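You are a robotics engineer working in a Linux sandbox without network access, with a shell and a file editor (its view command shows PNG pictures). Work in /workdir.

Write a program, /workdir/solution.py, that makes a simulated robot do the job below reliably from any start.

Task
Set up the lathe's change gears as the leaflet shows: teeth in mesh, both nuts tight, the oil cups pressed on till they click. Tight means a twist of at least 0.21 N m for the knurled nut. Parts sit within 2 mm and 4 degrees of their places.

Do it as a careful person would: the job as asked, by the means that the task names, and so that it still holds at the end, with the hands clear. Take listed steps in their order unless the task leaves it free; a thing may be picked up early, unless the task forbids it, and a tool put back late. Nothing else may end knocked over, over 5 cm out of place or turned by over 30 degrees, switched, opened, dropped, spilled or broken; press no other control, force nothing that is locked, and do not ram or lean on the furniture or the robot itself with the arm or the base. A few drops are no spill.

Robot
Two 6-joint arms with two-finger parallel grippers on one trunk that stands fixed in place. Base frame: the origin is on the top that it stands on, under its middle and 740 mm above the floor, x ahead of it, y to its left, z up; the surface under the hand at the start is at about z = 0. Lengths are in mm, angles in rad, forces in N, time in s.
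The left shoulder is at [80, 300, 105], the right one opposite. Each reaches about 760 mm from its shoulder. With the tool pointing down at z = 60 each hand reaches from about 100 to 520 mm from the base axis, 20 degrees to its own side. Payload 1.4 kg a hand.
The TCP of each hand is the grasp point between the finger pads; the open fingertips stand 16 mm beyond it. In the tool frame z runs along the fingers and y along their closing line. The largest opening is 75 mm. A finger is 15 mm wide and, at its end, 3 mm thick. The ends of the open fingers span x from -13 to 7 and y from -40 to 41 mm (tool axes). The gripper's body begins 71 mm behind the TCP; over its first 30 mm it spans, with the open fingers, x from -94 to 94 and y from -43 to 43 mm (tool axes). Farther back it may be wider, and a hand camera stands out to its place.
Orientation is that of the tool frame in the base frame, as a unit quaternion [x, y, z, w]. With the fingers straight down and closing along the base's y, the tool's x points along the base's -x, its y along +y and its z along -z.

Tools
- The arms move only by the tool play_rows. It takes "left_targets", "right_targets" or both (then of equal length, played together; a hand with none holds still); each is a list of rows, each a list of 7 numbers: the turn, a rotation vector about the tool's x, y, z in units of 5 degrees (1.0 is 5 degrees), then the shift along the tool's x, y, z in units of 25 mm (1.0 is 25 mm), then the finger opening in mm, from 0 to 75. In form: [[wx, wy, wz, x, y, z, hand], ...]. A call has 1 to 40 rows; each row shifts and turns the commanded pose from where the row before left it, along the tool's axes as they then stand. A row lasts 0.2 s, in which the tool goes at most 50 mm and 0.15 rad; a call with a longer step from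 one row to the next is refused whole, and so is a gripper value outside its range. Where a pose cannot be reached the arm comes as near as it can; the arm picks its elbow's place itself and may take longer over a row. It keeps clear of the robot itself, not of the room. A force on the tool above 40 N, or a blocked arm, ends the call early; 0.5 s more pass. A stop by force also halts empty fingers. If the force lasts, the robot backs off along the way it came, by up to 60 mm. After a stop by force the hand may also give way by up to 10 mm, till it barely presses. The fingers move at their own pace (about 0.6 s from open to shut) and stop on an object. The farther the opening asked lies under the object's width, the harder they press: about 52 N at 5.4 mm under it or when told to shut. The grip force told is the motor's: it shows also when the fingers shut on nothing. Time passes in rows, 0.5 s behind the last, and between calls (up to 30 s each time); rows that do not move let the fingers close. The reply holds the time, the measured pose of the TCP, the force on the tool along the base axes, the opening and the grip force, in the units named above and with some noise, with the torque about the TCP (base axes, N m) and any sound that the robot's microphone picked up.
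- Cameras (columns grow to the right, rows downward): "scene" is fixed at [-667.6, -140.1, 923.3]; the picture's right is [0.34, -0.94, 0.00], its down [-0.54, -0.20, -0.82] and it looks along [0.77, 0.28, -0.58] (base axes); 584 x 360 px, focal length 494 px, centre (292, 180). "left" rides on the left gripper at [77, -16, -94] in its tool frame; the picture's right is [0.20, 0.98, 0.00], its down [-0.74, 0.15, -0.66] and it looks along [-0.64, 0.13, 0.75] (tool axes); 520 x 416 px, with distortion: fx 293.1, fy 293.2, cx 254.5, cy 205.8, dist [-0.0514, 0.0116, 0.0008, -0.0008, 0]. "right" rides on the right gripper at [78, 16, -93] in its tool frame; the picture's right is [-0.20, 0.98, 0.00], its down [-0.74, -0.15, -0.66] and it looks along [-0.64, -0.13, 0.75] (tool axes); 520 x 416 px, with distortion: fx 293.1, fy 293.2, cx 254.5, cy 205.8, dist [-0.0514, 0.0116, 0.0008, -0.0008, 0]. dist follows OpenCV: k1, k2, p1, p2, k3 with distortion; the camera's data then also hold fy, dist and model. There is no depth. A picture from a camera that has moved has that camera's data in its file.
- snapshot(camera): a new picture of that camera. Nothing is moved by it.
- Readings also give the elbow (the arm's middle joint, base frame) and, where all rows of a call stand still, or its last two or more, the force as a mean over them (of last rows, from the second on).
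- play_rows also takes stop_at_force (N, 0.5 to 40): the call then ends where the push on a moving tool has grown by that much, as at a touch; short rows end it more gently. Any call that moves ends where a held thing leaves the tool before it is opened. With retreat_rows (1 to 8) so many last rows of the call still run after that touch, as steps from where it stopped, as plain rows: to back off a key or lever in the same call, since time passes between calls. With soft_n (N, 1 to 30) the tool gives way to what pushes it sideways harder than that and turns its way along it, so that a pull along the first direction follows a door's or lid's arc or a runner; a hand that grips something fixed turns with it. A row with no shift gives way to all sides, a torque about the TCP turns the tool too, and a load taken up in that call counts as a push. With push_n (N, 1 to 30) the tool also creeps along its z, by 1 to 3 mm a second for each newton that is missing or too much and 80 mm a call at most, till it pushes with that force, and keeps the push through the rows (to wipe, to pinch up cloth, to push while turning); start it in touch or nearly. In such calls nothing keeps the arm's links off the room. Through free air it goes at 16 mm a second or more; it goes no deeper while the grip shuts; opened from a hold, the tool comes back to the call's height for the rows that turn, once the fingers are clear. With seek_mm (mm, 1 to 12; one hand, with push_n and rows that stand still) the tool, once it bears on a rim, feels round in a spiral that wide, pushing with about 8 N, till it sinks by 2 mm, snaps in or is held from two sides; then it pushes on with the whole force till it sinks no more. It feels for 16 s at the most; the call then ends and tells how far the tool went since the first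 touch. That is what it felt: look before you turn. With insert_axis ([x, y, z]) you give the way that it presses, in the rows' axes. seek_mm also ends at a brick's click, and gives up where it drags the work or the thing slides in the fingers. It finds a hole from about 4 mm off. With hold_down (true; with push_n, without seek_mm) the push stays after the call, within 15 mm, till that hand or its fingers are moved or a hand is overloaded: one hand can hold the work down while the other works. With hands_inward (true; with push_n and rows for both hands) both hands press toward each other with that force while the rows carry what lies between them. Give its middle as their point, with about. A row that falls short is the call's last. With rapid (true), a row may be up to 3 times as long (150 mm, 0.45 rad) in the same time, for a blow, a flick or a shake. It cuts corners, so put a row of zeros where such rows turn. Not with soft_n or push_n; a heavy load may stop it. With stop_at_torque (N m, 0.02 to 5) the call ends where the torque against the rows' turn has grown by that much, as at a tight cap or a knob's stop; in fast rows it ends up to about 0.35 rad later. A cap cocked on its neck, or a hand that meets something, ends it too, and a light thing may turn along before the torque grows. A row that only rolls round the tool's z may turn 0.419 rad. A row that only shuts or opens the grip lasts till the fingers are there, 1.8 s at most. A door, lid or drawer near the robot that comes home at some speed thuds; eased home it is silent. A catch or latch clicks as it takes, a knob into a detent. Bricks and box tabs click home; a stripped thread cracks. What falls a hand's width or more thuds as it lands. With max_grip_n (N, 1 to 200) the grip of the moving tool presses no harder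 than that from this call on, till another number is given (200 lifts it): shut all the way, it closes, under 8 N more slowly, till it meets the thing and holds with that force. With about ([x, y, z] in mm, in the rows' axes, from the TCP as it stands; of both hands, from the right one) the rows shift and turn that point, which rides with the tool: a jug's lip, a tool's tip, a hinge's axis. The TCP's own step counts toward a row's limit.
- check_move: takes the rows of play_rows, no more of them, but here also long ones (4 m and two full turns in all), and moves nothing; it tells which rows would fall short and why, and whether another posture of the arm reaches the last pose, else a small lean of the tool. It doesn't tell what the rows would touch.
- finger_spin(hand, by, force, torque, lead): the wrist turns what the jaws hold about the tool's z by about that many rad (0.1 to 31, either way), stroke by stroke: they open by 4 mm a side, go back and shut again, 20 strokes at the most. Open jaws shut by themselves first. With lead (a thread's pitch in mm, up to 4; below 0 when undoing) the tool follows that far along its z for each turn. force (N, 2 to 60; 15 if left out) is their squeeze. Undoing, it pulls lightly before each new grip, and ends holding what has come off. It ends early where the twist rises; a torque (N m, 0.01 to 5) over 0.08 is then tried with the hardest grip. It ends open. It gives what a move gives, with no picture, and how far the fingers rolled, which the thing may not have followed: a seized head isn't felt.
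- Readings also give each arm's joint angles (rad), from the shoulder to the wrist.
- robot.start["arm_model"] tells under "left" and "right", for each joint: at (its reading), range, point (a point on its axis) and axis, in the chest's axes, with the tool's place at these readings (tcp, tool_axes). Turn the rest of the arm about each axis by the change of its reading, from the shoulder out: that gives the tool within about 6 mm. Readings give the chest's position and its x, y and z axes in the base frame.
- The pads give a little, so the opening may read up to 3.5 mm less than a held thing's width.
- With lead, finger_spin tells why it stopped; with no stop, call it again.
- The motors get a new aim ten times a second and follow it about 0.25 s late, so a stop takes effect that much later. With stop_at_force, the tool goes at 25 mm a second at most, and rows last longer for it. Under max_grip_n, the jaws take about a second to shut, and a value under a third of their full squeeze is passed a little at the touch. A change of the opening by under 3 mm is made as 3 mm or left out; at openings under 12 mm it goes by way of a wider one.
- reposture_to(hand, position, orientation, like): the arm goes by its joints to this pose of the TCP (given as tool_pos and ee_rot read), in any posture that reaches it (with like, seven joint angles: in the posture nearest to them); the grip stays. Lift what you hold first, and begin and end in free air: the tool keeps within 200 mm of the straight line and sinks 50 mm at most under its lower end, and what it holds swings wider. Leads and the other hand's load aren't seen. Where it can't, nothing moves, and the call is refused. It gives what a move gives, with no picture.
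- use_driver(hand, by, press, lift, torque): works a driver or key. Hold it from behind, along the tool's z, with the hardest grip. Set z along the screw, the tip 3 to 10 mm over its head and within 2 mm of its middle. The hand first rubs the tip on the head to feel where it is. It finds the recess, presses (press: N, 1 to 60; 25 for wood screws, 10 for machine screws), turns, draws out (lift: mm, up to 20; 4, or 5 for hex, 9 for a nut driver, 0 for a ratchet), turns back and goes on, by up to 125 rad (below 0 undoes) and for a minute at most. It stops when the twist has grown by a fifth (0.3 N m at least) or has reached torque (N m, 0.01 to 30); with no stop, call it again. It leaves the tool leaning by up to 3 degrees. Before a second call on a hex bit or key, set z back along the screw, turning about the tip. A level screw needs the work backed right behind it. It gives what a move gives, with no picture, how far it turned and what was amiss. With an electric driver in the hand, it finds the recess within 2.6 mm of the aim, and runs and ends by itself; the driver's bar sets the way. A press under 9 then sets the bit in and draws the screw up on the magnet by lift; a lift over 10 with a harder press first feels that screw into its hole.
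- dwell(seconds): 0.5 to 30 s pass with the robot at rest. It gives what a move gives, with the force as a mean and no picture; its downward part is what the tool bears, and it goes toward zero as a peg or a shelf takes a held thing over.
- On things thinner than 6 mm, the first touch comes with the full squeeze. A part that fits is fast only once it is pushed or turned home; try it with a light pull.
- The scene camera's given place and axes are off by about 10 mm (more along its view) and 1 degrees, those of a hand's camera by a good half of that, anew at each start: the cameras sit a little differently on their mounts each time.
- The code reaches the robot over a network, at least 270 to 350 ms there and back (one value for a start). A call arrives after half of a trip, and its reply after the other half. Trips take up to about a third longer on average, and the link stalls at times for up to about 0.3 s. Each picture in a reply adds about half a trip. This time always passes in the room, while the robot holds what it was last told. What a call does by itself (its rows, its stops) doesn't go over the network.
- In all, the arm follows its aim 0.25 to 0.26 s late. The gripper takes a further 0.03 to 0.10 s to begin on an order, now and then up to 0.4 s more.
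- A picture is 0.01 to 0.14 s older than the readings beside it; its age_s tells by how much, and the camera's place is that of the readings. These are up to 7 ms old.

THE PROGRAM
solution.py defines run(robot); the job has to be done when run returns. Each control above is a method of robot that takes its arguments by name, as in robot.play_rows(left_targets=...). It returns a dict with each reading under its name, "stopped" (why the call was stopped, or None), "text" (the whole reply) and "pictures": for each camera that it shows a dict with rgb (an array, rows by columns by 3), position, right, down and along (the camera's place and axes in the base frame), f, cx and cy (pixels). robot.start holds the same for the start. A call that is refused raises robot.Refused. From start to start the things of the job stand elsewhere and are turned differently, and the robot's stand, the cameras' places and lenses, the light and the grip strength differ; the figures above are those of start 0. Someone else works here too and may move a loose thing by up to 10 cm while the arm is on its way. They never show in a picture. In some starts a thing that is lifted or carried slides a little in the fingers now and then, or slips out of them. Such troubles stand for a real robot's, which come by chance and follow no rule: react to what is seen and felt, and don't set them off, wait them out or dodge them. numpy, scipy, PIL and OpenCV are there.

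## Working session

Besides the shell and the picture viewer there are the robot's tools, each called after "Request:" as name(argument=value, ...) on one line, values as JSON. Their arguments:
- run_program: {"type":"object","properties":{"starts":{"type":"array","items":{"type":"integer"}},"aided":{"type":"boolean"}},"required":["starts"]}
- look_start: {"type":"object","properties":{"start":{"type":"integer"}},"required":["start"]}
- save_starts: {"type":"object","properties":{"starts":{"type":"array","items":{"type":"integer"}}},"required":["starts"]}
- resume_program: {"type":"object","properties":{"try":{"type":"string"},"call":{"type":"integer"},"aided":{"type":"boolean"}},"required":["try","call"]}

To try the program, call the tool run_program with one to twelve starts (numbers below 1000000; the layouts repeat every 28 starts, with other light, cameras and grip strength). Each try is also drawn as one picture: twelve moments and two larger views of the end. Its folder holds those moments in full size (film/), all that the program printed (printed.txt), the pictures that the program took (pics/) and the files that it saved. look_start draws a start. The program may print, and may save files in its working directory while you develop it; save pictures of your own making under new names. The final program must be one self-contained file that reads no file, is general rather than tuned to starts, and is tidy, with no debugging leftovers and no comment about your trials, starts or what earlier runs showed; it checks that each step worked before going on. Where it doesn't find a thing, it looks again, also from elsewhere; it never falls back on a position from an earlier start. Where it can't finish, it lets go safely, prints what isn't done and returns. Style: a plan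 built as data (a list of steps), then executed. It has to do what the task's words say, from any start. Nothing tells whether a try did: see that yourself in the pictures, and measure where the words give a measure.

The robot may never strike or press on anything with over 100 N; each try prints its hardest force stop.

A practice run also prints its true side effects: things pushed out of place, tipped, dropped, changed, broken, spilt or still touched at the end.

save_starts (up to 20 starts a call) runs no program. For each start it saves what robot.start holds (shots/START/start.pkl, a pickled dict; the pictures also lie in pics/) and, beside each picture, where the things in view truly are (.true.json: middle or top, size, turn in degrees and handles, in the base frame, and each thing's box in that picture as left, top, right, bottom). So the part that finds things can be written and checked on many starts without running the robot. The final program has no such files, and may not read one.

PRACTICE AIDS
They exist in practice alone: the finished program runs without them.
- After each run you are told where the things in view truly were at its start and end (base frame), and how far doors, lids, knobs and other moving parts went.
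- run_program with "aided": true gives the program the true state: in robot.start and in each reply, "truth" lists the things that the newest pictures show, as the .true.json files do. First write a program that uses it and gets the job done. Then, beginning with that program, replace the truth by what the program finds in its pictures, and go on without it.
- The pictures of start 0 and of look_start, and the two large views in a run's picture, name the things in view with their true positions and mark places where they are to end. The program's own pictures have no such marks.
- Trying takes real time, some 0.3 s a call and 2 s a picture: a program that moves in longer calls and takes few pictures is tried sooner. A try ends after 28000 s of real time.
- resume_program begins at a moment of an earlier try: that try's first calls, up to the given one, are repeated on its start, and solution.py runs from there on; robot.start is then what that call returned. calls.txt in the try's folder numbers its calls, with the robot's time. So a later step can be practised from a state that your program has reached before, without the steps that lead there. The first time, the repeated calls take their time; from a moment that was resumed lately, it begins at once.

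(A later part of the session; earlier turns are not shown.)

```bash
cd /workdir; cat src/11_fitting.py src/12_plan.py; cat dev/common.py dev/t4.py dev/cfg.py lg.sh
```

```text
# ---------------------------------------------------------------- putting a part on its stud

class Fitting:
    """One step of the plan: a part's way from the table to its seat. Heights are those of its underside."""

    HOVER = 117.0
    BUSHING_TOP = 69.5
    THREAD_TOP, PITCH = 91.0, 1.5
    SINK = 0.12         # mm by which the readings sink for each newton of push
    HARDEST = 26.0      # N
    TIGHT = 0.42        # N m as read: what is asked, the wrist's friction and a margin

    def __init__(self, bench, step):
        self.bench, self.arm, self.step, self.kind, self.seat = bench, bench.main, step, step.kind, step.seat
        self.entry = self.BUSHING_TOP if self.kind.rounds[-1][4] > 8 else TIPS["A" if self.kind is BAR else step.stud]
        self.yaw, self.aside = 0.0, np.zeros(2)
        self.found_at, self.visited, self.fast, self.tolerance = None, False, False, 1.3
        self.arm.clicks = 0

    # ---- poses

    @property
    def axis(self):
        return self.bench.plate.frame @ upright(STUDS[self.step.stud], 0)

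    @property
    def place(self):
        """The part in the hand, from the foot of the stud."""
        return inverse(self.axis) @ self.arm.tool @ self.arm.in_hand

    @property
    def height(self):
        return self.place[2, 3] + self.SINK * self.arm.push

    def tool_for(self, height, turned=0.0, aside=(0, 0)):
        return self.axis @ upright(*(self.aside + aside), height, self.yaw + turned) @ inverse(self.arm.in_hand)

    def yaws(self, in_hand):
        """The part's turns on the stud at which the hand has room from above it down to its seat."""
        arm, router = self.arm, Router(self.bench, self.arm, alone=True)
        ahead = arm.bearing(self.axis[:3, 3]) - heading_of(self.axis @ inverse(in_hand))
        for yaw in sorted((0, np.pi), key=lambda each: abs(wrap(each - ahead))) if self.kind.slab else ahead + np.array(TURNS):
            stations = [arm.within_reach(self.axis @ upright(0, 0, height, yaw) @ inverse(in_hand), 0.06)
                        for height in (self.HOVER, (self.HOVER + self.seat) / 2, self.seat)]
            if all(q is not None and router.clearance(q, self.kind.grip[0] + 14, loaded=False) > 0.5 for q in stations):
                yield yaw

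    def suits(self, in_hand):
        """Whether the part can be fitted as it sits in the hand."""
        tilt = np.arctan2(-in_hand[0, 2], -in_hand[2, 2])
        return -0.1 < tilt < 0.53 and any(True for _ in self.yaws(in_hand))

    def arc(self, sense, height, gap, roll):
        """The hand's way round the stud as far as it can go, in steps of roll (rad)."""
        router, tools = Router(self.bench, self.arm), []
        while len(tools) * roll < 4.2:
            tool = self.tool_for(height, sense * roll * (len(tools) + 1))
            q = self.arm.within_reach(tool, 0.1)
            if q is None or router.clearance(q, gap, loaded=False) < 0:
                break
            tools.append(tool)
        return tools

    # ---- getting the part onto the stud

    def line_up(self):
        """Carries the part over the stud and measures both there."""
        bench, arm, self.aside, self.fast = self.bench, self.arm, np.zeros(2), False
        take_turn(bench, arm)
        for self.yaw in itertools.islice(self.yaws(arm.in_hand), 5):
            if not Router(bench, arm).travel([self.tool_for(self.HOVER)], margin=0):
                continue
            check_hold(arm)
            picture = bench.look(arm)
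            slid = bench.measure_held(arm, picture)
            if slid is not None and slid > 4.5 and self.kind.height > 10:
                set_down(bench, arm)
                raise Failure(f"the {self.kind.name} slid in the fingers")
            if slid is not None and (bench.measure_plate(arm, picture) or bench.recognise_plate(arm, picture)):
                if np.linalg.norm(self.place[:2, 3]) < 15 and arm.within_reach(self.tool_for(self.seat)) is not None:
                    break
        else:
            raise Failure(f"the {self.kind.name} could not be lined up with the stud")
        self.visited = True
        if self.entry < 80:
            arm.settle(self.tool_for(self.HOVER - 4), 1.8, 5.0)
            arm.go(arm.line(self.tool_for(self.entry + 8)), pace=10)
        arm.settle(self.tool_for(self.entry + 4.5), 0.9, 3.0)

    def move(self, tools, push, pace=5.0, **options):
        """Takes the hand through some poses while the part bears on the stud."""
        self.arm.go([self.arm.reach(tool) for tool in tools], pace=pace, push=push, free=False, **options)
        check_hold(self.arm)

    def descend(self, height, push, pace=5.0):
        self.move([self.tool_for(height)], push, pace)

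    def stir(self, force, push):
        """Presses the part round in a circle, and rocks it about the stud's axis, while pushing it down."""
        arm, height, rock, tools = self.arm, self.height - 1, 0.015 if self.kind.slab else 0.07, []
        for angle in np.arange(1, 13) * np.pi / 6:
            q = arm.reach(self.tool_for(height, rock * np.sin(2 * angle)))
            tools.append(arm.tool_at(q + arm.give(q, force * direction(angle))))
        self.move(tools + [self.tool_for(height)], push, pace=20)

    def aim_anew(self, number):
        """Lifts the part off the stud's rim and holds it over the next point of a spiral."""
        self.aside = 0.9 * np.sqrt(number) * direction(2.4 * number)[:2]
        self.descend(self.height + 4, push=0)
        self.arm.settle(self.tool_for(self.entry + 3.5), 0.7, 2.5)

    def turn_teeth(self, number):
        """Lifts a gear off its neighbour's teeth and turns it by a part of a tooth."""
        shares = wrap(0.38 * np.array([number - 1, number]), 1.0)
        height, turned = self.seat + 15, (shares[1] - shares[0]) * 2 * np.pi / self.kind.teeth
        self.move([self.tool_for(height), self.tool_for(height, turned)], push=0)
        self.yaw += turned

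    def lower(self, goal, meshing=False):
        """Slides the part down to a height, pushing harder where it is snug and working it past what it catches on."""
        push, lowest, caught_at, catches = 0.0, self.height, np.inf, 0
        while self.height > goal + 1.5:
            entering = self.height > self.entry - 3
            aim = self.height - 7 if entering else max(self.height - 16 + push / 3, goal - 3)
            self.descend(aim, push, 2.5 if entering else 5.0)
            if np.linalg.norm(self.place[:2, 3]) > 7:
                raise Failure(f"the {self.kind.name} went beside the stud")
            height, on_rim = self.height, self.height > self.entry - 3
            on_teeth = meshing and 6 < height - self.seat < 12.5
            snug = self.entry == self.BUSHING_TOP and not on_rim and not on_teeth
            push = float(np.clip(push + (0.4 if snug else 0.17) * (height - aim), 0, 3 if on_rim else self.HARDEST))
            stalled, lowest = height > lowest - 1.2, min(height, lowest)
            if stalled and height < goal + 3:
                break
            if stalled:
                caught_at, catches = (height, 1) if height < caught_at - 3 else (caught_at, catches + 1)
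                if catches > 9:
                    raise Failure(f"the {self.kind.name} sticks {height - goal:.0f} mm above its seat")
                if on_teeth:
                    self.turn_teeth(catches)
                elif on_rim and catches % 2 == 0:
                    self.aim_anew(catches // 2 - 1)
                elif not snug:
                    self.stir(1 + catches / (8 if on_rim else 3), push=3)

    # ---- the ways of bringing a part home

    def slide_on(self, meshing=False):
        self.lower(self.seat - min(self.kind.grip[1], 0), meshing)
        self.descend(self.height - 4, min(self.arm.push + 6, self.HARDEST + 2))

    def mesh_in(self):
        self.slide_on(meshing=True)

    def drop_on_dogs(self):
        """Turns the gear until the pockets under it fall over the dogs of the gear below."""
        self.lower(self.seat + 4)
        self.descend(self.seat - 1, push=2)
        riding, roll = self.height, 0.08
        for sense in (-1, 1):
            tools = self.arc(sense, self.seat - 1, self.kind.grip[0] + 14, roll)
            while tools and self.height > max(riding - 2.6, self.seat + 1):
                self.move(tools[:10], push=2, pace=15)
                self.yaw, tools = self.yaw + sense * roll * len(tools[:10]), tools[10:]
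        self.descend(self.height - 3, push=6)

    def screw_on(self):
        """Runs the nut down its thread stroke by stroke, and tightens it."""
        arm, roll, gap = self.arm, 0.13, self.kind.grip[0] + 15
        self.lower(self.THREAD_TOP)
        height = min(self.height, self.THREAD_TOP)
        for _ in range(25):
            began = self.yaw
            if self.tighten(height) or not self.run_down(height, gap, roll) and self.tighten(height):
                return
            height = max(height - self.PITCH * ((began - self.yaw + 0.5) % (2 * np.pi) - 0.5) / (2 * np.pi), self.seat)
            arm.release(gap)
            tools = self.arc(1, height + 0.5, gap, roll)
            self.move(tools or [self.tool_for(height)], push=0, pace=20, then_open=0)
            self.yaw += roll * len(tools)
        raise Failure("the nut does not come tight")

    def run_down(self, height, gap, roll):
        """Turns the nut as far as the hand can go; tells whether it ran freely all the way."""
        try:
            self.move(self.arc(-1, height - 1, gap, roll) or [self.tool_for(height)], push=2, pace=20, stop_at_torque=0.18)
            return True
        except Stopped as stop:
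            if "torque" not in str(stop):
                raise
            return False
        finally:
            self.yaw = yaw_of(self.place)

    def tighten(self, height):
        """Turns the nut a little, and again with a harder grip while it resists; tells whether it withstood enough."""
        for grip in (25, 35, 50):
            tools = self.arc(-1, height - 0.5, self.kind.grip[0], 0.05)[:4]
            if len(tools) < 4:
                break
            self.move(tools, push=1.5, pace=7, max_grip_n=grip)
            self.yaw, twist = yaw_of(self.place), self.arm.reply[self.arm.side + "_torque"][2]
            self.fast = twist > self.TIGHT
            if self.fast or twist < 0.2:
                break
        return self.fast

    def snap_on(self):
        """Presses the cup harder and harder until it clicks: in the grip, and then on its top."""
        arm = self.arm
        self.lower(self.seat + 1)
        for push in range(8, 25, 4):
            if not arm.clicks and self.height > self.seat - 2:
                self.descend(self.height - 1, push)
        if not arm.clicks:
            axes = hand_axes(heading_of(arm.tool), TILTS[0])
            touch = pose(apply(self.axis, UP * (self.seat + self.kind.height)) - axes @ (4, 0, 16), axes)
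            let_go(arm, self.kind)
            arm.play([], then_open=0)
            arm.settle(shifted(touch, UP * 7), 1.2, 2.5)
            for push in (2, 14, 24, 31):
                if not arm.clicks:
                    arm.go([arm.reach(touch)], pace=2.5, push=push, free=False)
        self.fast = arm.clicks > 0

    # ---- checking, and trying again

    def inspect(self):
        """Looks how high the part is on the stud, from a second side if it does not seem to be home."""
        bench, arm, top = self.bench, self.arm, self.axis @ pose(UP * (self.seat + self.kind.height))
        for turned in (0, 0.7, -0.7):
            poses = views(arm, top[:3, 3], max(140 - top[2, 3], 55), turns=(turned, turned / 2))
            if not turned or Router(bench, arm).travel(poses):
                picture = bench.look(arm)
                bench.measure_plate(arm, picture)
                earlier, self.found_at = self.found_at, bench.height_on_stud(picture, self.kind, self.axis, self.seat - 2.5, self.entry + 3)
                if self.found_at is not None and (self.home or earlier is not None and abs(earlier - self.found_at) < 1.5):
                    break
                self.found_at = earlier if self.found_at is None else self.found_at

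    @property
    def home(self):
        return self.found_at is not None and self.found_at < self.seat + self.tolerance

    def take_again(self):
        """Takes hold of the part where it sits on the stud."""
        thing = Thing(self.bench.belief, self.kind, self.axis @ upright(0, 0, self.found_at))
        grasp = self.grasp_on_stud(thing)
        take_hold(self.arm, thing, grasp)
        self.yaw, self.aside, self.visited = yaw_of(self.place), np.zeros(2), True

    def grasp_on_stud(self, thing):
        arm, router = self.arm, Router(self.bench, self.arm)
        for tilt, turned in itertools.product(TILTS[:4], (0, np.pi) if self.kind.slab else TURNS):
            grasp = Grasp(arm, self.kind, turned + (yaw_of(self.axis) if self.kind.slab else arm.bearing(self.axis[:3, 3])), tilt, 16)
            arm.opening = grasp.opening
            if grasp.clearance(router, thing.frame) > 0 and router.travel([grasp.hover(thing.frame)], margin=0):
                return grasp
        raise Failure(f"there is no clear way to the {self.kind.name} on its stud")

    def withdraw(self):
        """Leaves the part if it is on the stud, and brings the hands up; looks at the stud if they were there."""
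        self.found_at = None
        for arm in self.bench.arms:
            if arm.held and not arm.holds(self.kind):
                arm.held, self.bench.last_known = None, arm.tool[:3, 3] * [1, 1, 0]
            threaded = arm is self.arm and np.linalg.norm(self.place[:2, 3]) < 8 and self.height < self.entry - 3
            if arm.held and not threaded:
                lift(arm, 15)
            elif arm.tool[2, 3] < 150 or arm.held:
                let_go(arm, self.kind)
        if self.visited and not self.arm.held:
            self.visited = False
            lift(self.arm, max(140 - self.arm.tool[2, 3], 1))
            self.inspect()

    def carry_out(self):
        bench, arm = self.bench, self.arm
        for attempt in range(8):
            try:
                for each in bench.arms:
                    if each.held and (each is not arm or attempt % 2 == 0 or not self.suits(arm.in_hand)):
                        set_down(bench, each)
                if self.found_at is not None:
                    self.take_again()
                else:
                    if not arm.held:
                        fetch(bench, self.kind, self.suits)
                    self.line_up()
                self.step.way(self)
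            except Failure as trouble:
                print(f"Trouble: {trouble}.")
            with contextlib.suppress(Failure):
                self.withdraw()
            if self.home and (self.fast or self.kind not in (NUT, CUP)):
                bench.fitted.append((self.kind, upright(STUDS[self.step.stud], 0, self.seat)))
                bench.wanted.remove(self.kind)
                bench.last_known = None
                return
            self.tolerance += 0.3 * (self.found_at is not None and self.tolerance < 1.8)
        raise Failure(f"the {self.kind.name} could not be fitted on stud {self.step.stud}")


# ---------------------------------------------------------------- the plan

@dataclass(frozen=True)
class Step:
    kind: Kind
    stud: str
    seat: float         # the height of the part's underside when it is home
    way: object = Fitting.slide_on


PLAN = [
    Step(BUSHING, "A", 18.5), Step(BUSHING, "B", 18.5), Step(BUSHING, "C", 18.5),
    Step(STEEL, "A", 21.7), Step(IRON, "B", 21.7, Fitting.mesh_in), Step(SPACER, "C", 21.7),
    Step(SPACER, "A", 45.4), Step(BRASS, "B", 45.4, Fitting.drop_on_dogs), Step(FIBER, "C", 45.4, Fitting.mesh_in),
    Step(BAR, "B", 70.0), Step(WASHER, "A", 78.0), Step(WASHER, "C", 78.0),
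    Step(NUT, "A", 82.0, Fitting.screw_on), Step(NUT, "C", 82.0, Fitting.screw_on),
    Step(CUP, "A", 97.2, Fitting.snap_on), Step(CUP, "B", 83.0, Fitting.snap_on), Step(CUP, "C", 97.2, Fitting.snap_on),
]


def clear_hands(bench):
    """Sets down whatever is still held and draws both arms back."""
    for arm in bench.arms:
        with contextlib.suppress(Failure):
            if arm.held:
                set_down(bench, arm)
        with contextlib.suppress(Failure):
            rest(bench, arm)


def run(robot):
    bench, to_do = Bench(robot, [step.kind for step in PLAN]), list(PLAN)
    try:
        survey(bench)
        while to_do:
            Fitting(bench, to_do[0]).carry_out()
            to_do.pop(0)
    except Failure as trouble:
        print(f"Giving up: {trouble}.")
    clear_hands(bench)
    print("Not done: " + ", ".join(f"{step.kind.name} on {step.stud}" for step in to_do) if to_do else "All done.")
import pickle,time
np.set_printoptions(suppress=True,precision=1,linewidth=200)
NAMES={'gear plate':PLATE,'flanged bushing':BUSHING,'small steel gear':STEEL,'large iron gear':IRON,'small brass gear':BRASS,'large fiber gear':FIBER,'spacer':SPACER,'tie bar':BAR,'thick washer':WASHER,'knurled nut':NUT,'oil cup':CUP}
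def overlay(pic,items,sc=2,teeth=True,crop=None,text=''):
    im=cv2.resize(pic.rgb[:,:,::-1],None,fx=sc,fy=sc,interpolation=cv2.INTER_CUBIC)
    for kind,fr in items:
        P,D=outline(kind,apply(inverse(fr),pic.eye),teeth);P=apply(fr,P);ok=pic.shows(P)&~hides(kind,fr,P,pic.eye,-.1)
        for k2,f2 in items:
            if f2 is not fr: ok&=~hides(k2,f2,P,pic.eye,.3)
        for u in pic.project(P[ok]): cv2.circle(im,tuple(np.round((u+.5)*sc-.5).astype(int).tolist()),1,(0,255,0),-1)
    if crop is not None:
        u=np.clip(np.round(pic.project(crop[0])[0]*sc).astype(int),crop[1],np.array(im.shape[1::-1])-crop[1]);im=im[u[1]-crop[1]:u[1]+crop[1],u[0]-crop[1]:u[0]+crop[1]]
    im=np.ascontiguousarray(im[::-1,::-1]);cv2.putText(im,text,(4,16),0,.5,(0,255,255),1);return im
def sheet(ims,path,cols):
    ims=list(ims)+[ims[0]*0]*(-len(ims)%cols);cv2.imwrite(path,np.vstack([np.hstack(ims[k:k+cols]) for k in range(0,len(ims),cols)]))
CAP=200
class Spy:
    def __init__(s,robot,n=0): s.r=robot;s.n=n;s.last=n+CAP;s.start=robot.start;s.Refused=robot.Refused;s.log=[]
    def __getattr__(s,name):
        def f(**k):
            if s.n>=s.last: raise SystemExit('call cap')
            s.n+=1;r=getattr(s.r,name)(**k)
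            s.log.append((name,k,{a:({c:{x:y for x,y in p.items() if x!='rgb'} for c,p in b.items()} if a=='pictures' else b) for a,b in r.items()}));return r
        return f
def dump(o):
    def conv(x,seen):
        if id(x) in seen: return seen[id(x)]
        if isinstance(x,Spy): return ('@robot',)
        if isinstance(x,Kind): return ('@kind',x.name if x.name!='x' else 'oil cup')
        if type(x).__name__ in globals() and hasattr(x,'__dict__') and not isinstance(x,(Picture,Rotation)):
            d={'@class':type(x).__name__};seen[id(x)]=d;d.update({k:conv(v,seen) for k,v in x.__dict__.items()});return d
        if isinstance(x,Picture): return None
        if isinstance(x,list): return [conv(v,seen) for v in x]
        if isinstance(x,tuple): return tuple(conv(v,seen) for v in x)
        if isinstance(x,dict): return {k:conv(v,seen) for k,v in x.items() if k not in('pictures','arm_model')}
        return x
    return conv(o,{})
def undump(o,robot):
    KN={v.name:v for v in globals().values() if isinstance(v,Kind)}
    def conv(x,seen):
        if id(x) in seen: return seen[id(x)]
        if isinstance(x,tuple) and len(x) and isinstance(x[0],str) and x[0]=='@robot': return robot
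        if isinstance(x,tuple) and len(x) and isinstance(x[0],str) and x[0]=='@kind': return KN[x[1]]
        if isinstance(x,dict) and '@class' in x:
            y=object.__new__(globals()[x['@class']]);seen[id(x)]=y;y.__dict__.update({k:conv(v,seen) for k,v in x.items() if k!='@class'});return y
        if isinstance(x,list): return [conv(v,seen) for v in x]
        if isinstance(x,tuple): return tuple(conv(v,seen) for v in x)
        if isinstance(x,dict): return {k:conv(v,seen) for k,v in x.items()}
        return x
    return conv(o,{})
def checkpoint(b,tag):
    pickle.dump(dump(b),open(f'ck_{b.robot.n}.pkl','wb'));print('== checkpoint',tag,b.robot.n)
def restore(robot,run,n):
    return undump(pickle.load(open(f'/workdir/runs/{run}/ck_{n}.pkl','rb')),Spy(robot,n))
import os,sys,traceback
RESUME=None;MODES={}
def which(robot):
    for n in MODES:
        st=pickle.load(open(f'/workdir/shots/{n}/start.pkl','rb'))
        if all(np.allclose(st[k],robot.start[k],atol=.35) for k in('left_tool_pos','right_tool_pos')): return n
LOGF=open('log.txt','w');SPY=[None];BENCH=[None];RECS=[];DEPTH=[0]
def now(): 
    return SPY[0].log[-1][2].get('time',0) if SPY[0].log else 0
def log(*a):
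    print(f'{SPY[0].n:4d} {now():6.1f}','  '*DEPTH[0],*a,file=LOGF,flush=True)
def truth():
    for e in SPY[0].log[::-1]:
        if e[2].get('truth'): return e[2]['truth']
    return []
def near_truth(kind,frame):
    c=apply(frame,UP*kind.height/2);T=[t for t in truth() if NAMES.get(t['name']) is kind]
    if not T: return ''
    t=min(T,key=lambda t:np.linalg.norm(np.array(t['centre'])-c));return f"err {c-np.array(t['centre'])}"
def wrapf(owner,name,before=None,after=None,quiet=False):
    f=getattr(owner,name) if owner else globals()[name]
    @functools.wraps(f)
    def g(*a,**k):
        if not quiet: log(name,before(*a,**k) if before else '')
        DEPTH[0]+=not quiet
        try: r=f(*a,**k)
        except Failure as e: DEPTH[0]-=not quiet;log(name,'FAILS',e);raise
        DEPTH[0]-=not quiet
        if after: log(name,'->',after(r,*a,**k))
        return r
    if owner: setattr(owner,name,g)
    else: globals()[name]=g
    return g
def tilt_of(t): return np.arctan2(t[2,0],-t[2,2])
def armtext(a):
    t=a.tool;r=a.reply;return f"{a.side[0]} {t[:3,3]} h{wrap(heading_of(t)-a.bearing(t[:3,3])):.2f} t{tilt_of(t):.2f} gap {a.gap:.1f} F{np.array(r[a.side+'_wrist_force'])} tz {r[a.side+'_torque'][2]:.2f}"
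def fittext(f):
    p=f.place;return f"h {f.height:.1f} xy {p[:2,3]} lean {lean_of(p):.1f} yaw {yaw_of(p):.2f} push {f.arm.push}"
def held_text(a): return f"in_hand {a.in_hand[:3,3]} tilt {np.arctan2(-a.in_hand[0,2],-a.in_hand[2,2]):.3f} side {a.in_hand[1,2]:.3f}"
def patch():
    play=Arm.play
    def p(s,path,**k):
        try: play(s,path,**k)
        finally: log('.',len(path),k or '',armtext(s),s.reply['stopped'] or '',*[l for l in s.reply['text'].splitlines() if l.startswith('heard')])
    Arm.play=p
    look=Bench.look
    def l(s,arm):
        pic=look(s,arm);RECS.append(dict(n=SPY[0].n,side=arm and arm.side,rgb=pic.rgb,camera=pic.camera.copy(),clear=np.packbits(pic.clear),wood=pic.wood,focal=pic.focal,centre=pic.centre,dist=pic.dist,truth=SPY[0].log[-1][2].get('truth'),bench=pickle.dumps(dump(s))));log('look',len(RECS)-1);return pic
    Bench.look=l
    fb=fit_best
    def fit(pic,kind,*a,**k):
        r=fb(pic,kind,*a,**k);log('fit',kind.name,f'q {r.quality:.2f} n {r.count}',r.frame[:3,3],f'lean {lean_of(r.frame):.1f}');return r
    globals()['fit_best']=fit
    wrapf(Bench,'measure_part',after=lambda r,b,a,p,t:f"{r} {t.frame[:3,3]} {near_truth(t.kind,t.frame)}",quiet=True)
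    wrapf(Bench,'measure_held',after=lambda r,b,a,p:f"{r and round(r,1)} {held_text(a)} {near_truth(a.held.kind,a.tool@a.in_hand)}",quiet=True)
    wrapf(Bench,'review',after=lambda r,b,p:' '.join(f"{t.kind.name[:4]}({t.frame[0,3]:.0f},{t.frame[1,3]:.0f}){t.trust:.1f}" for t in r),quiet=True)
    wrapf(Bench,'height_on_stud',after=lambda r,*a:r,quiet=True)
    wrapf(Arm,'settle',after=lambda r,a,t,*k:nudge_between(t,a.tool_at(a.q))[3:],quiet=True)
    wrapf(Router,'travel',after=lambda r,*a,**k:r,quiet=True)
    for n in('survey','find_plate','practise','rest','search','fetch','lift','let_go','set_down','clear_hands'): wrapf(None,n)
    wrapf(None,'approach',after=lambda r,*a:f"{r[1].arm.side} tilt {r[1].tilt} spare {r[1].spare}")
    wrapf(None,'take_hold',after=lambda r,a,*k:held_text(a))
    for n in('descend','stir','aim_anew','turn_teeth'): wrapf(Fitting,n,after=lambda r,f,*a,**k:f"{np.round(a,1)} {k or ''} {fittext(f)}",quiet=True)
    for n in('line_up','lower','tighten','take_again'): wrapf(Fitting,n,after=lambda r,f,*a,**k:f"{r} {fittext(f)}")
    wrapf(Fitting,'inspect',after=lambda r,f:f"{f.found_at} seat {f.seat} {near_truth(f.kind,f.axis@upright(0,0,f.seat))}")
    co=Fitting.carry_out
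    def c(f):
        pickle.dump(dump(f.bench),open(f'ck_{SPY[0].n}.pkl','wb'));log('=====',f.kind.name,f.step.stud,f'real {time.time()-T0:.0f} cpu {time.process_time():.0f}');co(f)
    Fitting.carry_out=c
    def pr(*a): log('PRINT',*a);__builtins__['print'](SPY[0].n,*a) if isinstance(__builtins__,dict) else __builtins__.print(SPY[0].n,*a)
    return pr
_print=print
def log(*a):
    _print(f'{SPY[0].n:4d} {now():6.1f}','  '*DEPTH[0],*a,file=LOGF,flush=True)
_run=run;T0=time.time()
def run(robot):
    global print,survey,Bench
    globals()['CAP']=DEVCAP
    SPY[0]=spy=Spy(robot,RESUME[1] if RESUME else 0);patch()
    def print(*a): log('PRINT',*a);_print(spy.n,*a)
    try:
        if RESUME:
            b=undump(pickle.load(open(f'/workdir/runs/{RESUME[0]}/ck_{RESUME[1]}.pkl','rb')),spy);to_do=PLAN[len(b.fitted):][:DEVSTEPS]
            try:
                for s in to_do: Fitting(b,s).carry_out()
            except Failure as e: print('Giving up',e)
            clear_hands(b)
        elif which(robot) in MODES: MODES[which(robot)](spy)
        else:
            del PLAN[DEVSTEPS:];_run(spy)
    except SystemExit as e: print('exit',e)
    except Exception: print(traceback.format_exc())
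    finally:
        log('end',f'real {time.time()-T0:.0f} cpu {time.process_time():.0f}');pickle.dump(RECS,open('recs.pkl','wb'));pickle.dump(spy.log,open('calls.pkl','wb'))
DEVCAP=330;DEVSTEPS=10
MODES={6:drops,7:drops,8:drops}
#!/bin/bash
# lg.sh run from to [all]
if [ -z "$4" ]; then F='  \. \|travel ->\|  lift\|search\|fit gear plate\|review ->'; else F='XXXX'; fi
awk -v a=$2 -v b=$3 '$1>=a && $1<=b' runs/$1/log.txt | grep -v "$F" | sed -E 's/^ *([0-9]+) +[0-9.]+ +/\1 /; s/ +/ /g; s/\[ /[/g' | cut -c1-${W:-140}
```

```bash
cd /workdir; grep -h "=====\| end " runs/045_start1/log.txt runs/045_start5/log.txt | cut -c1-100; tail -1 runs/044_start3/log.txt; cat dev/drop.py; cat build.py; nproc; free -g
```

```text
  29    0.0  ===== bushing A real 51 cpu 11
  50    0.0  ===== bushing B real 92 cpu 13
  71    0.0  ===== bushing C real 128 cpu 14
 106    0.0  ===== steel gear A real 194 cpu 17
 135    0.0  ===== iron gear B real 259 cpu 19
 166    0.0  ===== spacer C real 332 cpu 21
 190    0.0  ===== spacer A real 382 cpu 22
 209    0.0  ===== brass gear B real 419 cpu 23
 237    0.0  ===== fiber gear C real 548 cpu 25
 257    0.0  ===== tie bar B real 590 cpu 26
 292  539.7  end real 759 cpu 28
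  25    0.0  ===== bushing A real 39 cpu 9
  55    0.0  ===== bushing B real 92 cpu 12
  86    0.0  ===== bushing C real 148 cpu 15
 119    0.0  ===== steel gear A real 204 cpu 19
 147    0.0  ===== iron gear B real 275 cpu 21
 176    0.0  ===== spacer C real 345 cpu 22
 200    0.0  ===== spacer A real 406 cpu 24
 222    0.0  ===== brass gear B real 454 cpu 25
 253    0.0  ===== fiber gear C real 591 cpu 27
 310    0.0  ===== tie bar B real 706 cpu 32
 330  588.9    end real 740 cpu 34
 645 1283.6  end real 2476 cpu 43
def drop(b,arm,H,rng,speed):
    """lets the held part fall while the hand moves sideways"""
    th=arm.held;router=Router(b,arm)
    for place in free_places(b,th.kind)[::3]:
        if router.travel([turned_to(arm,pose(place+UP*H),arm.bearing(place))],margin=0): break
    else: raise Failure('no place')
    way=direction(arm.bearing(place)+rng.choice([-1.57,1.57,3.14]))
    end=nudged(arm.tool,np.r_[rng.normal(size=2)*.08,0,way*speed*4])
    row=arm.row;cnt=[0]
    def r(tw):
        cnt[0]+=1
        if cnt[0]==3: arm.opening=th.kind.grip[0]+4
        return row(tw)
    arm.row=r
    try: arm.go([arm.reach(end)],pace=max(speed,3))
    except Failure as e: log('drop',e)
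    del arm.row;arm.held=None;return place+way*speed*2
def drops(spy):
    b=Bench(spy,[s.kind for s in PLAN]);survey(b);rng=np.random.default_rng(int(abs(spy.start['left_tool_pos'][0])*10));arm=b.main
    for kind in(BUSHING,CUP,SPACER,BUSHING,CUP,NUT,SPACER,CUP,BRASS,WASHER,BUSHING,NUT,STEEL):
        try:
            fetch(b,kind,lambda ih:True);H=rng.choice([30,70,115,115]);sp=rng.choice([2,12,25]);at=drop(b,arm,H,rng,sp);b.wanted.remove(kind)
            arm.opening=0.;arm.play([],then_open=0);spy.dwell(seconds=2)
            T=[t for t in truth() if NAMES.get(t['name']) is kind];t=min(T,key=lambda t:np.linalg.norm(np.array(t['centre'])-at),default=None)
            print('DROP',kind.name,H,sp,at,t and {k:v for k,v in t.items() if k not in('name','size')})
            if t and np.linalg.norm(np.array(t['centre'])-at)<200: at=np.array(t['centre'],float)*[1,1,0]
            b.fixtures.append((Kind('x','',((0,30,0,32,0),)),pose(at)))
            for turned,d in((0,150),(.6,70)):
                if Router(b,arm).travel(views(arm,at,d,turns=(turned,turned/2))): b.look(arm);log('DROPVIEW',kind.name,len(RECS)-1,at)
        except Failure as e:
            print('fail',kind.name,e)
            if arm.held: arm.held=None
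import glob,sys
parts=sorted(glob.glob('/workdir/src/*.py'))
text=''.join(open(p).read() for p in parts)
open('/workdir/lib.py','w').write(text)
open('/workdir/solution.py','w').write(text+''.join('\n\n'+open(p).read() for p in sys.argv[1:]))
print(len(text.splitlines()),'lines')
2
               total        used        free      shared  buff/cache   available
Mem:               3           0           3           0           0           3
Swap:              0           0           0
```

```bash
cd /workdir; cat > dev/cfg.py <<'E'
DEVCAP=850;DEVSTEPS=17
E
python build.py dev/common.py dev/t4.py dev/cfg.py; df -h /workdir | tail -1; du -sh runs
```

```text
2024 lines
/dev/vda        252G  4.2G   77G   6% /
1.6G	runs
```

Request:
run_program(starts=[1,10,11,12,14,15,18,19], aided=true)

```text
start 1: the program ran to its end; ended at 1250 s after 584 calls; force stops 0; side effects: none; picture: runs/046_start1/film.png
truly, at the start (base frame, mm): gear plate middle [373.0, 145.0, 53.0], turned -136.0 degrees; flanged bushing middle [698.0, 240.0, 26.0], turned 18.0 degrees; flanged bushing middle [488.0, 394.0, 26.0], turned 90.0 degrees; flanged bushing middle [332.0, 235.0, 26.0], turned -139.0 degrees; small steel gear middle [380.0, 431.0, 12.0], turned -176.0 degrees; large iron gear middle [218.0, 14.0, 14.0], turned -133.0 degrees; small brass gear middle [524.0, 455.0, 12.0], turned -97.0 degrees; large fiber gear middle [576.0, 257.0, 12.0], turned 66.0 degrees; spacer middle [160.0, -152.0, 12.0], turned -51.0 degrees; spacer middle [268.0, -72.0, 12.0], turned 105.0 degrees; tie bar middle [479.0, 115.0, 19.0], turned -135.0 degrees; knurled nut middle [268.0, 287.0, 7.0], turned -116.0 degrees; knurled nut middle [116.0, 201.0, 7.0], turned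 177.0 degrees; oil cup middle [433.0, 311.0, 9.0], turned 85.0 degrees; oil cup middle [280.0, 176.0, 9.0], turned -20.0 degrees; oil cup middle [185.0, 191.0, 9.0], turned -174.0 degrees
truly, at the end (base frame, mm): gear plate middle [373.0, 145.0, 53.0], turned -136.0 degrees; small steel gear middle [424.0, 193.0, 33.0], turned 124.0 degrees; large iron gear middle [379.0, 150.0, 35.0], turned -79.0 degrees; small brass gear middle [379.0, 150.0, 57.0], turned -74.0 degrees; large fiber gear middle [333.0, 106.0, 57.0], turned 35.0 degrees; spacer middle [424.0, 194.0, 57.0], turned 131.0 degrees; tie bar middle [378.0, 150.0, 74.0], turned -136.0 degrees; thick washer middle [333.0, 106.0, 80.0], turned -78.0 degrees; thick washer middle [424.0, 193.0, 80.0], turned -62.0 degrees; knurled nut middle [424.0, 194.0, 89.0], turned -108.0 degrees; knurled nut middle [333.0, 106.0, 89.0], turned -121.0 degrees; oil cup middle [333.0, 106.0, 106.0], turned 47.0 degrees; oil cup middle [378.0, 150.0, 92.0], turned -19.0 degrees; oil cup middle [424.0, 194.0, 106.0], turned 176.0 degrees; gear grease tin middle [269.0, -410.0, 43.0], turned -135.0 degrees; leaflet middle [573.0, -63.0, 133.0], turned -142.0 degrees
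144 Trouble: stopped in row 4 (left hand): the held thing left the tool; the commanded pose is now the measured one.
584 All done.

start 10: the program ran to its end; ended at 840 s after 463 calls; force stops 0; side effects: none; picture: runs/046_start10/film.png
truly, at the start (base frame, mm): gear plate middle [347.0, 134.0, 53.0], turned -133.0 degrees; flanged bushing middle [475.0, 508.0, 26.0], turned 169.0 degrees; flanged bushing middle [655.0, 272.0, 26.0], turned -1.0 degrees; flanged bushing middle [274.0, 344.0, 26.0], turned 85.0 degrees; small steel gear middle [551.0, 467.0, 12.0], turned -34.0 degrees; large iron gear middle [188.0, 218.0, 14.0], turned -28.0 degrees; small brass gear middle [377.0, 468.0, 12.0], turned 69.0 degrees; large fiber gear middle [481.0, 327.0, 12.0], turned 78.0 degrees; spacer middle [254.0, -201.0, 12.0], turned -47.0 degrees; spacer middle [244.0, -28.0, 12.0], turned 142.0 degrees; tie bar middle [441.0, 82.0, 19.0], turned -137.0 degrees; thick washer middle [367.0, 3.0, 13.0], turned -133.0 degrees; thick washer middle [315.0, -49.0, 17.0], turned -135.0 degrees; knurled nut middle [42.0, -77.0, 7.0], turned 131.0 degrees; knurled nut middle [188.0, -54.0, 7.0], turned 47.0 degrees; oil cup middle [190.0, 84.0, 9.0], turned -161.0 degrees
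truly, at the end (base frame, mm): gear plate middle [347.0, 134.0, 53.0], turned -133.0 degrees; flanged bushing middle [506.0, 442.0, 12.0], turned -156.0 degrees; flanged bushing middle [352.0, 140.0, 44.0], turned -28.0 degrees; flanged bushing middle [395.0, 186.0, 44.0], turned 54.0 degrees; small steel gear middle [551.0, 467.0, 12.0], turned -34.0 degrees; large iron gear middle [188.0, 218.0, 14.0], turned -28.0 degrees; small brass gear middle [377.0, 468.0, 12.0], turned 69.0 degrees; large fiber gear middle [481.0, 327.0, 12.0], turned 78.0 degrees; spacer middle [254.0, -201.0, 12.0], turned -47.0 degrees; spacer middle [244.0, -28.0, 12.0], turned 142.0 degrees; tie bar middle [441.0, 82.0, 19.0], turned -137.0 degrees; thick washer middle [367.0, 3.0, 13.0], turned -133.0 degrees; thick washer middle [315.0, -49.0, 17.0], turned -135.0 degrees; knurled nut middle [42.0, -77.0, 7.0], turned 131.0 degrees; knurled nut middle [188.0, -54.0, 7.0], turned 47.0 degrees; oil cup middle [190.0, 84.0, 9.0], turned -161.0 degrees
52 Trouble: stopped in row 6 (left hand): the held thing left the tool; the commanded pose is now the measured one.
139 Trouble: no bushing was found.
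185 Trouble: no bushing was found.
231 Trouble: no bushing was found.
277 Trouble: no bushing was found.
323 Trouble: no bushing was found.
369 Trouble: no bushing was found.
415 Trouble: no bushing was found.
461 Trouble: no bushing was found.
461 Giving up: the bushing could not be fitted on stud C.
463 Not done: bushing on C, steel gear on A, iron gear on B, spacer on C, spacer on A, brass gear on B, fiber gear on C, tie bar on B, washer on A, washer on C, knurled nut on A, knurled nut on C, oil cup on A, oil cup on B, oil cup on C

start 11: the program ran to its end; ended at 1324 s after 631 calls; force stops 0; side effects: none; picture: runs/046_start11/film.png
truly, at the start (base frame, mm): gear plate middle [287.0, 195.0, 53.0], turned -135.0 degrees; flanged bushing middle [269.0, 354.0, 26.0], turned -16.0 degrees; flanged bushing middle [547.0, 262.0, 26.0], turned 89.0 degrees; flanged bushing middle [429.0, 361.0, 26.0], turned 45.0 degrees; small steel gear middle [234.0, 441.0, 12.0], turned -172.0 degrees; large iron gear middle [148.0, 78.0, 14.0], turned -132.0 degrees; small brass gear middle [347.0, 514.0, 12.0], turned 43.0 degrees; large fiber gear middle [596.0, 352.0, 12.0], turned -126.0 degrees; spacer middle [208.0, -180.0, 12.0], turned 19.0 degrees; spacer middle [284.0, -142.0, 12.0], turned -71.0 degrees; tie bar middle [409.0, 115.0, 19.0], turned -135.0 degrees; thick washer middle [280.0, -14.0, 17.0], turned -135.0 degrees; knurled nut middle [129.0, -47.0, 7.0], turned 2.0 degrees; knurled nut middle [217.0, 34.0, 7.0], turned -39.0 degrees; oil cup middle [173.0, 301.0, 9.0], turned 111.0 degrees; oil cup middle [91.0, 154.0, 9.0], turned -113.0 degrees
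truly, at the end (base frame, mm): gear plate middle [287.0, 195.0, 53.0], turned -135.0 degrees; small steel gear middle [338.0, 245.0, 33.0], turned 170.0 degrees; large iron gear middle [292.0, 200.0, 35.0], turned -105.0 degrees; small brass gear middle [293.0, 200.0, 57.0], turned -111.0 degrees; large fiber gear middle [249.0, 155.0, 57.0], turned -166.0 degrees; spacer middle [337.0, 245.0, 57.0], turned 168.0 degrees; tie bar middle [292.0, 200.0, 74.0], turned -134.0 degrees; thick washer middle [337.0, 245.0, 80.0], turned -84.0 degrees; thick washer middle [249.0, 155.0, 80.0], turned -82.0 degrees; knurled nut middle [337.0, 245.0, 89.0], turned -4.0 degrees; knurled nut middle [249.0, 155.0, 89.0], turned -87.0 degrees; oil cup middle [249.0, 155.0, 106.0], turned 57.0 degrees; oil cup middle [337.0, 245.0, 106.0], turned -79.0 degrees; oil cup middle [293.0, 200.0, 92.0], turned -90.0 degrees; gear grease tin middle [198.0, -410.0, 43.0], turned -135.0 degrees; leaflet middle [544.0, 13.0, 133.0], turned -131.0 degrees
631 All done.

start 12: the program ran to its end; ended at 1341 s after 609 calls; force stops 1, the hardest at 48 N; side effects: none; picture: runs/046_start12/film.png
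truly, at the start (base frame, mm): gear plate middle [362.0, 197.0, 53.0], turned -130.0 degrees; flanged bushing middle [626.0, 405.0, 26.0], turned 41.0 degrees; flanged bushing middle [506.0, 414.0, 26.0], turned -85.0 degrees; flanged bushing middle [177.0, 315.0, 26.0], turned 76.0 degrees; small steel gear middle [463.0, 504.0, 12.0], turned 140.0 degrees; large iron gear middle [220.0, 64.0, 14.0], turned 138.0 degrees; small brass gear middle [543.0, 283.0, 12.0], turned 168.0 degrees; large fiber gear middle [704.0, 286.0, 12.0], turned 82.0 degrees; spacer middle [231.0, -75.0, 12.0], turned 117.0 degrees; spacer middle [243.0, 306.0, 12.0], turned 168.0 degrees; tie bar middle [479.0, 115.0, 19.0], turned -135.0 degrees; thick washer middle [391.0, 26.0, 17.0], turned -135.0 degrees; thick washer middle [351.0, -14.0, 17.0], turned -135.0 degrees; knurled nut middle [147.0, -134.0, 7.0], turned 39.0 degrees; knurled nut middle [309.0, 324.0, 7.0], turned -127.0 degrees; oil cup middle [574.0, 428.0, 9.0], turned -107.0 degrees
truly, at the end (base frame, mm): gear plate middle [363.0, 195.0, 53.0], turned -129.0 degrees; small steel gear middle [407.0, 250.0, 33.0], turned 71.0 degrees; large iron gear middle [368.0, 201.0, 35.0], turned -162.0 degrees; small brass gear middle [367.0, 201.0, 57.0], turned -164.0 degrees; large fiber gear middle [327.0, 152.0, 57.0], turned 57.0 degrees; spacer middle [407.0, 250.0, 57.0], turned 139.0 degrees; spacer middle [327.0, 152.0, 33.0], turned 106.0 degrees; tie bar middle [367.0, 201.0, 74.0], turned -129.0 degrees; thick washer middle [407.0, 250.0, 80.0], turned -86.0 degrees; thick washer middle [327.0, 153.0, 80.0], turned -67.0 degrees; knurled nut middle [407.0, 250.0, 89.0], turned 157.0 degrees; knurled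 nut middle [328.0, 152.0, 89.0], turned -137.0 degrees; oil cup middle [367.0, 201.0, 92.0], turned -140.0 degrees; oil cup middle [407.0, 250.0, 106.0], turned -114.0 degrees; oil cup middle [328.0, 152.0, 106.0], turned 107.0 degrees; gear grease tin middle [269.0, -410.0, 43.0], turned -135.0 degrees
290 Trouble: the tie bar could not be lined up with the stud.
314 Trouble: stopped in row 3 (left hand): the force on the tool passed its limit at 48 N (the readings are from after the stop); the commanded pose is now the measured one.
609 All done.

start 14: the program ran to its end; ended at 1199 s after 532 calls; force stops 0; side effects: none; picture: runs/046_start14/film.png
truly, at the start (base frame, mm): gear plate middle [381.0, 196.0, 53.0], turned -151.0 degrees; flanged bushing middle [474.0, 508.0, 26.0], turned 88.0 degrees; flanged bushing middle [266.0, 292.0, 26.0], turned -117.0 degrees; flanged bushing middle [393.0, 392.0, 26.0], turned 71.0 degrees; small steel gear middle [518.0, 308.0, 12.0], turned 79.0 degrees; large iron gear middle [231.0, 86.0, 14.0], turned -43.0 degrees; small brass gear middle [497.0, 421.0, 12.0], turned 27.0 degrees; large fiber gear middle [679.0, 353.0, 12.0], turned 37.0 degrees; spacer middle [279.0, -14.0, 12.0], turned 113.0 degrees; spacer middle [185.0, -19.0, 12.0], turned -67.0 degrees; tie bar middle [482.0, 103.0, 19.0], turned -134.0 degrees; thick washer middle [399.0, 23.0, 17.0], turned -138.0 degrees; thick washer middle [351.0, -14.0, 17.0], turned -135.0 degrees; knurled nut middle [288.0, -142.0, 7.0], turned 26.0 degrees; knurled nut middle [197.0, 199.0, 7.0], turned 73.0 degrees; oil cup middle [614.0, 430.0, 9.0], turned -68.0 degrees
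truly, at the end (base frame, mm): gear plate middle [381.0, 196.0, 53.0], turned -152.0 degrees; small steel gear middle [443.0, 230.0, 33.0], turned -110.0 degrees; large iron gear middle [388.0, 199.0, 35.0], turned 97.0 degrees; small brass gear middle [388.0, 199.0, 57.0], turned 102.0 degrees; large fiber gear middle [332.0, 169.0, 57.0], turned 6.0 degrees; spacer middle [443.0, 230.0, 57.0], turned -178.0 degrees; tie bar middle [387.0, 200.0, 74.0], turned -151.0 degrees; thick washer middle [332.0, 170.0, 80.0], turned -107.0 degrees; thick washer middle [442.0, 230.0, 80.0], turned -81.0 degrees; knurled nut middle [332.0, 170.0, 89.0], turned 90.0 degrees; knurled nut middle [443.0, 230.0, 89.0], turned 97.0 degrees; oil cup middle [388.0, 200.0, 92.0], turned -98.0 degrees; oil cup middle [443.0, 230.0, 106.0], turned 97.0 degrees; oil cup middle [332.0, 170.0, 106.0], turned 10.0 degrees; gear grease tin middle [269.0, -410.0, 43.0], turned -135.0 degrees
532 All done.

start 15: the program ran to its end; ended at 1449 s after 745 calls; force stops 0; side effects: none; picture: runs/046_start15/film.png
truly, at the start (base frame, mm): gear plate middle [374.0, 172.0, 53.0], turned -140.0 degrees; flanged bushing middle [231.0, 273.0, 26.0], turned -110.0 degrees; flanged bushing middle [416.0, 349.0, 26.0], turned 152.0 degrees; flanged bushing middle [594.0, 391.0, 26.0], turned -56.0 degrees; small steel gear middle [319.0, 271.0, 12.0], turned 51.0 degrees; large iron gear middle [257.0, 22.0, 14.0], turned -132.0 degrees; small brass gear middle [271.0, 329.0, 12.0], turned 46.0 degrees; large fiber gear middle [639.0, 286.0, 12.0], turned 139.0 degrees; spacer middle [111.0, 56.0, 12.0], turned -125.0 degrees; spacer middle [251.0, -153.0,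 12.0], turned -76.0 degrees; tie bar middle [479.0, 115.0, 19.0], turned -135.0 degrees; thick washer middle [391.0, 26.0, 17.0], turned -135.0 degrees; thick washer middle [351.0, -13.0, 17.0], turned -136.0 degrees; knurled nut middle [153.0, 281.0, 7.0], turned 10.0 degrees; knurled nut middle [169.0, 100.0, 7.0], turned 24.0 degrees; oil cup middle [519.0, 65.0, 9.0], turned 115.0 degrees
truly, at the end (base frame, mm): gear plate middle [375.0, 172.0, 53.0], turned -140.0 degrees; small steel gear middle [429.0, 216.0, 33.0], turned 44.0 degrees; large iron gear middle [381.0, 176.0, 35.0], turned -97.0 degrees; small brass gear middle [381.0, 176.0, 57.0], turned -92.0 degrees; large fiber gear middle [331.0, 136.0, 57.0], turned 110.0 degrees; spacer middle [429.0, 216.0, 57.0], turned -12.0 degrees; tie bar middle [380.0, 176.0, 74.0], turned -141.0 degrees; thick washer middle [429.0, 217.0, 80.0], turned -91.0 degrees; thick washer middle [332.0, 137.0, 80.0], turned -89.0 degrees; knurled nut middle [332.0, 136.0, 89.0], turned 25.0 degrees; knurled nut middle [429.0, 216.0, 89.0], turned 99.0 degrees; oil cup middle [519.0, 65.0, 9.0], turned 115.0 degrees; oil cup middle [380.0, 177.0, 93.0], turned 166.0 degrees; oil cup middle [429.0, 216.0, 106.0], turned 121.0 degrees; gear grease tin middle [269.0, -410.0, 43.0], turned -135.0 degrees; leaflet middle [556.0, -92.0, 133.0], turned -133.0 degrees
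743 Giving up: the oil cup could not be fitted on stud B.
745 Not done: oil cup on B, oil cup on C

start 18: the program ran to its end; ended at 1705 s after 850 calls; force stops 0; side effects: none; picture: runs/046_start18/film.png
truly, at the start (base frame, mm): gear plate middle [379.0, 203.0, 53.0], turned -137.0 degrees; flanged bushing middle [481.0, 423.0, 26.0], turned -120.0 degrees; flanged bushing middle [398.0, 497.0, 26.0], turned 4.0 degrees; flanged bushing middle [429.0, 378.0, 26.0], turned -91.0 degrees; small steel gear middle [355.0, 330.0, 12.0], turned 49.0 degrees; large iron gear middle [248.0, 21.0, 14.0], turned -172.0 degrees; small brass gear middle [677.0, 390.0, 12.0], turned -3.0 degrees; large fiber gear middle [609.0, 250.0, 12.0], turned -145.0 degrees; spacer middle [198.0, -56.0, 12.0], turned 143.0 degrees; spacer middle [216.0, 175.0, 12.0], turned -5.0 degrees; tie bar middle [476.0, 115.0, 19.0], turned -138.0 degrees; thick washer middle [391.0, 26.0, 17.0], turned -135.0 degrees; thick washer middle [352.0, -10.0, 17.0], turned -131.0 degrees; knurled nut middle [133.0, -78.0, 7.0], turned -147.0 degrees; knurled nut middle [151.0, 276.0, 7.0], turned 109.0 degrees; oil cup middle [380.0, 419.0, 9.0], turned -146.0 degrees
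truly, at the end (base frame, mm): gear plate middle [380.0, 203.0, 53.0], turned -137.0 degrees; flanged bushing middle [340.0, 165.0, 44.0], turned -160.0 degrees; small steel gear middle [431.0, 252.0, 33.0], turned 43.0 degrees; large iron gear middle [386.0, 208.0, 35.0], turned -136.0 degrees; small brass gear middle [385.0, 208.0, 57.0], turned -139.0 degrees; large fiber gear middle [340.0, 165.0, 57.0], turned -167.0 degrees; spacer middle [431.0, 251.0, 57.0], turned -158.0 degrees; spacer middle [340.0, 165.0, 33.0], turned -41.0 degrees; tie bar middle [385.0, 208.0, 74.0], turned -137.0 degrees; thick washer middle [431.0, 252.0, 80.0], turned -85.0 degrees; thick washer middle [339.0, 165.0, 80.0], turned -77.0 degrees; knurled nut middle [431.0, 252.0, 89.0], turned -27.0 degrees; knurled nut middle [151.0, 276.0, 7.0], turned 109.0 degrees; oil cup middle [252.0, 366.0, 9.0], turned -165.0 degrees; oil cup middle [380.0, 419.0, 9.0], turned -146.0 degrees; leaflet middle [553.0, -47.0, 133.0], turned -134.0 degrees
192 Trouble: the left hand cannot reach [676. 389.  45.].
294 Trouble: stopped in row 3 (left hand): the held thing left the tool; the commanded pose is now the measured one.
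630 Trouble: no knurled nut was found.
816 Trouble: no knurled nut was found.
850 exit call cap

start 19: the program ran to its end; ended at 1222 s after 540 calls; force stops 1, the hardest at 74 N; side effects: none; picture: runs/046_start19/film.png
truly, at the start (base frame, mm): gear plate middle [388.0, 163.0, 53.0], turned -136.0 degrees; flanged bushing middle [489.0, 507.0, 26.0], turned -73.0 degrees; flanged bushing middle [513.0, 403.0, 26.0], turned 10.0 degrees; flanged bushing middle [260.0, 186.0, 26.0], turned -173.0 degrees; small steel gear middle [685.0, 363.0, 12.0], turned 112.0 degrees; large iron gear middle [293.0, -164.0, 14.0], turned -159.0 degrees; small brass gear middle [485.0, 340.0, 12.0], turned -62.0 degrees; large fiber gear middle [575.0, 304.0, 12.0], turned -44.0 degrees; spacer middle [105.0, -43.0, 12.0], turned 39.0 degrees; spacer middle [178.0, 85.0, 12.0], turned 86.0 degrees; tie bar middle [480.0, 118.0, 19.0], turned -134.0 degrees; thick washer middle [391.0, 26.0, 17.0], turned -135.0 degrees; thick washer middle [351.0, -14.0, 17.0], turned -135.0 degrees; knurled nut middle [196.0, 293.0, 7.0], turned -1.0 degrees; knurled nut middle [213.0, -18.0, 7.0], turned -52.0 degrees; oil cup middle [240.0, 242.0, 9.0], turned 40.0 degrees
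truly, at the end (base frame, mm): gear plate middle [388.0, 163.0, 53.0], turned -136.0 degrees; small steel gear middle [440.0, 211.0, 33.0], turned 107.0 degrees; large iron gear middle [393.0, 168.0, 35.0], turned -128.0 degrees; small brass gear middle [393.0, 168.0, 57.0], turned -131.0 degrees; large fiber gear middle [348.0, 125.0, 57.0], turned -76.0 degrees; spacer middle [439.0, 211.0, 57.0], turned 61.0 degrees; tie bar middle [393.0, 168.0, 74.0], turned -137.0 degrees; thick washer middle [347.0, 125.0, 80.0], turned -75.0 degrees; thick washer middle [439.0, 212.0, 80.0], turned -68.0 degrees; knurled nut middle [348.0, 124.0, 89.0], turned -38.0 degrees; knurled nut middle [439.0, 211.0, 89.0], turned 41.0 degrees; oil cup middle [439.0, 211.0, 106.0], turned 42.0 degrees; oil cup middle [348.0, 124.0, 106.0], turned -144.0 degrees; oil cup middle [393.0, 168.0, 92.0], turned -53.0 degrees; gear grease tin middle [269.0, -410.0, 43.0], turned -135.0 degrees
163 Trouble: stopped in row 9 (left hand): the held thing left the tool; the commanded pose is now the measured one.
290 Trouble: stopped in row 3 (left hand): the force on the tool passed its limit at 74 N (the readings are from after the stop); the commanded pose is now the measured one.
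540 All done.
```

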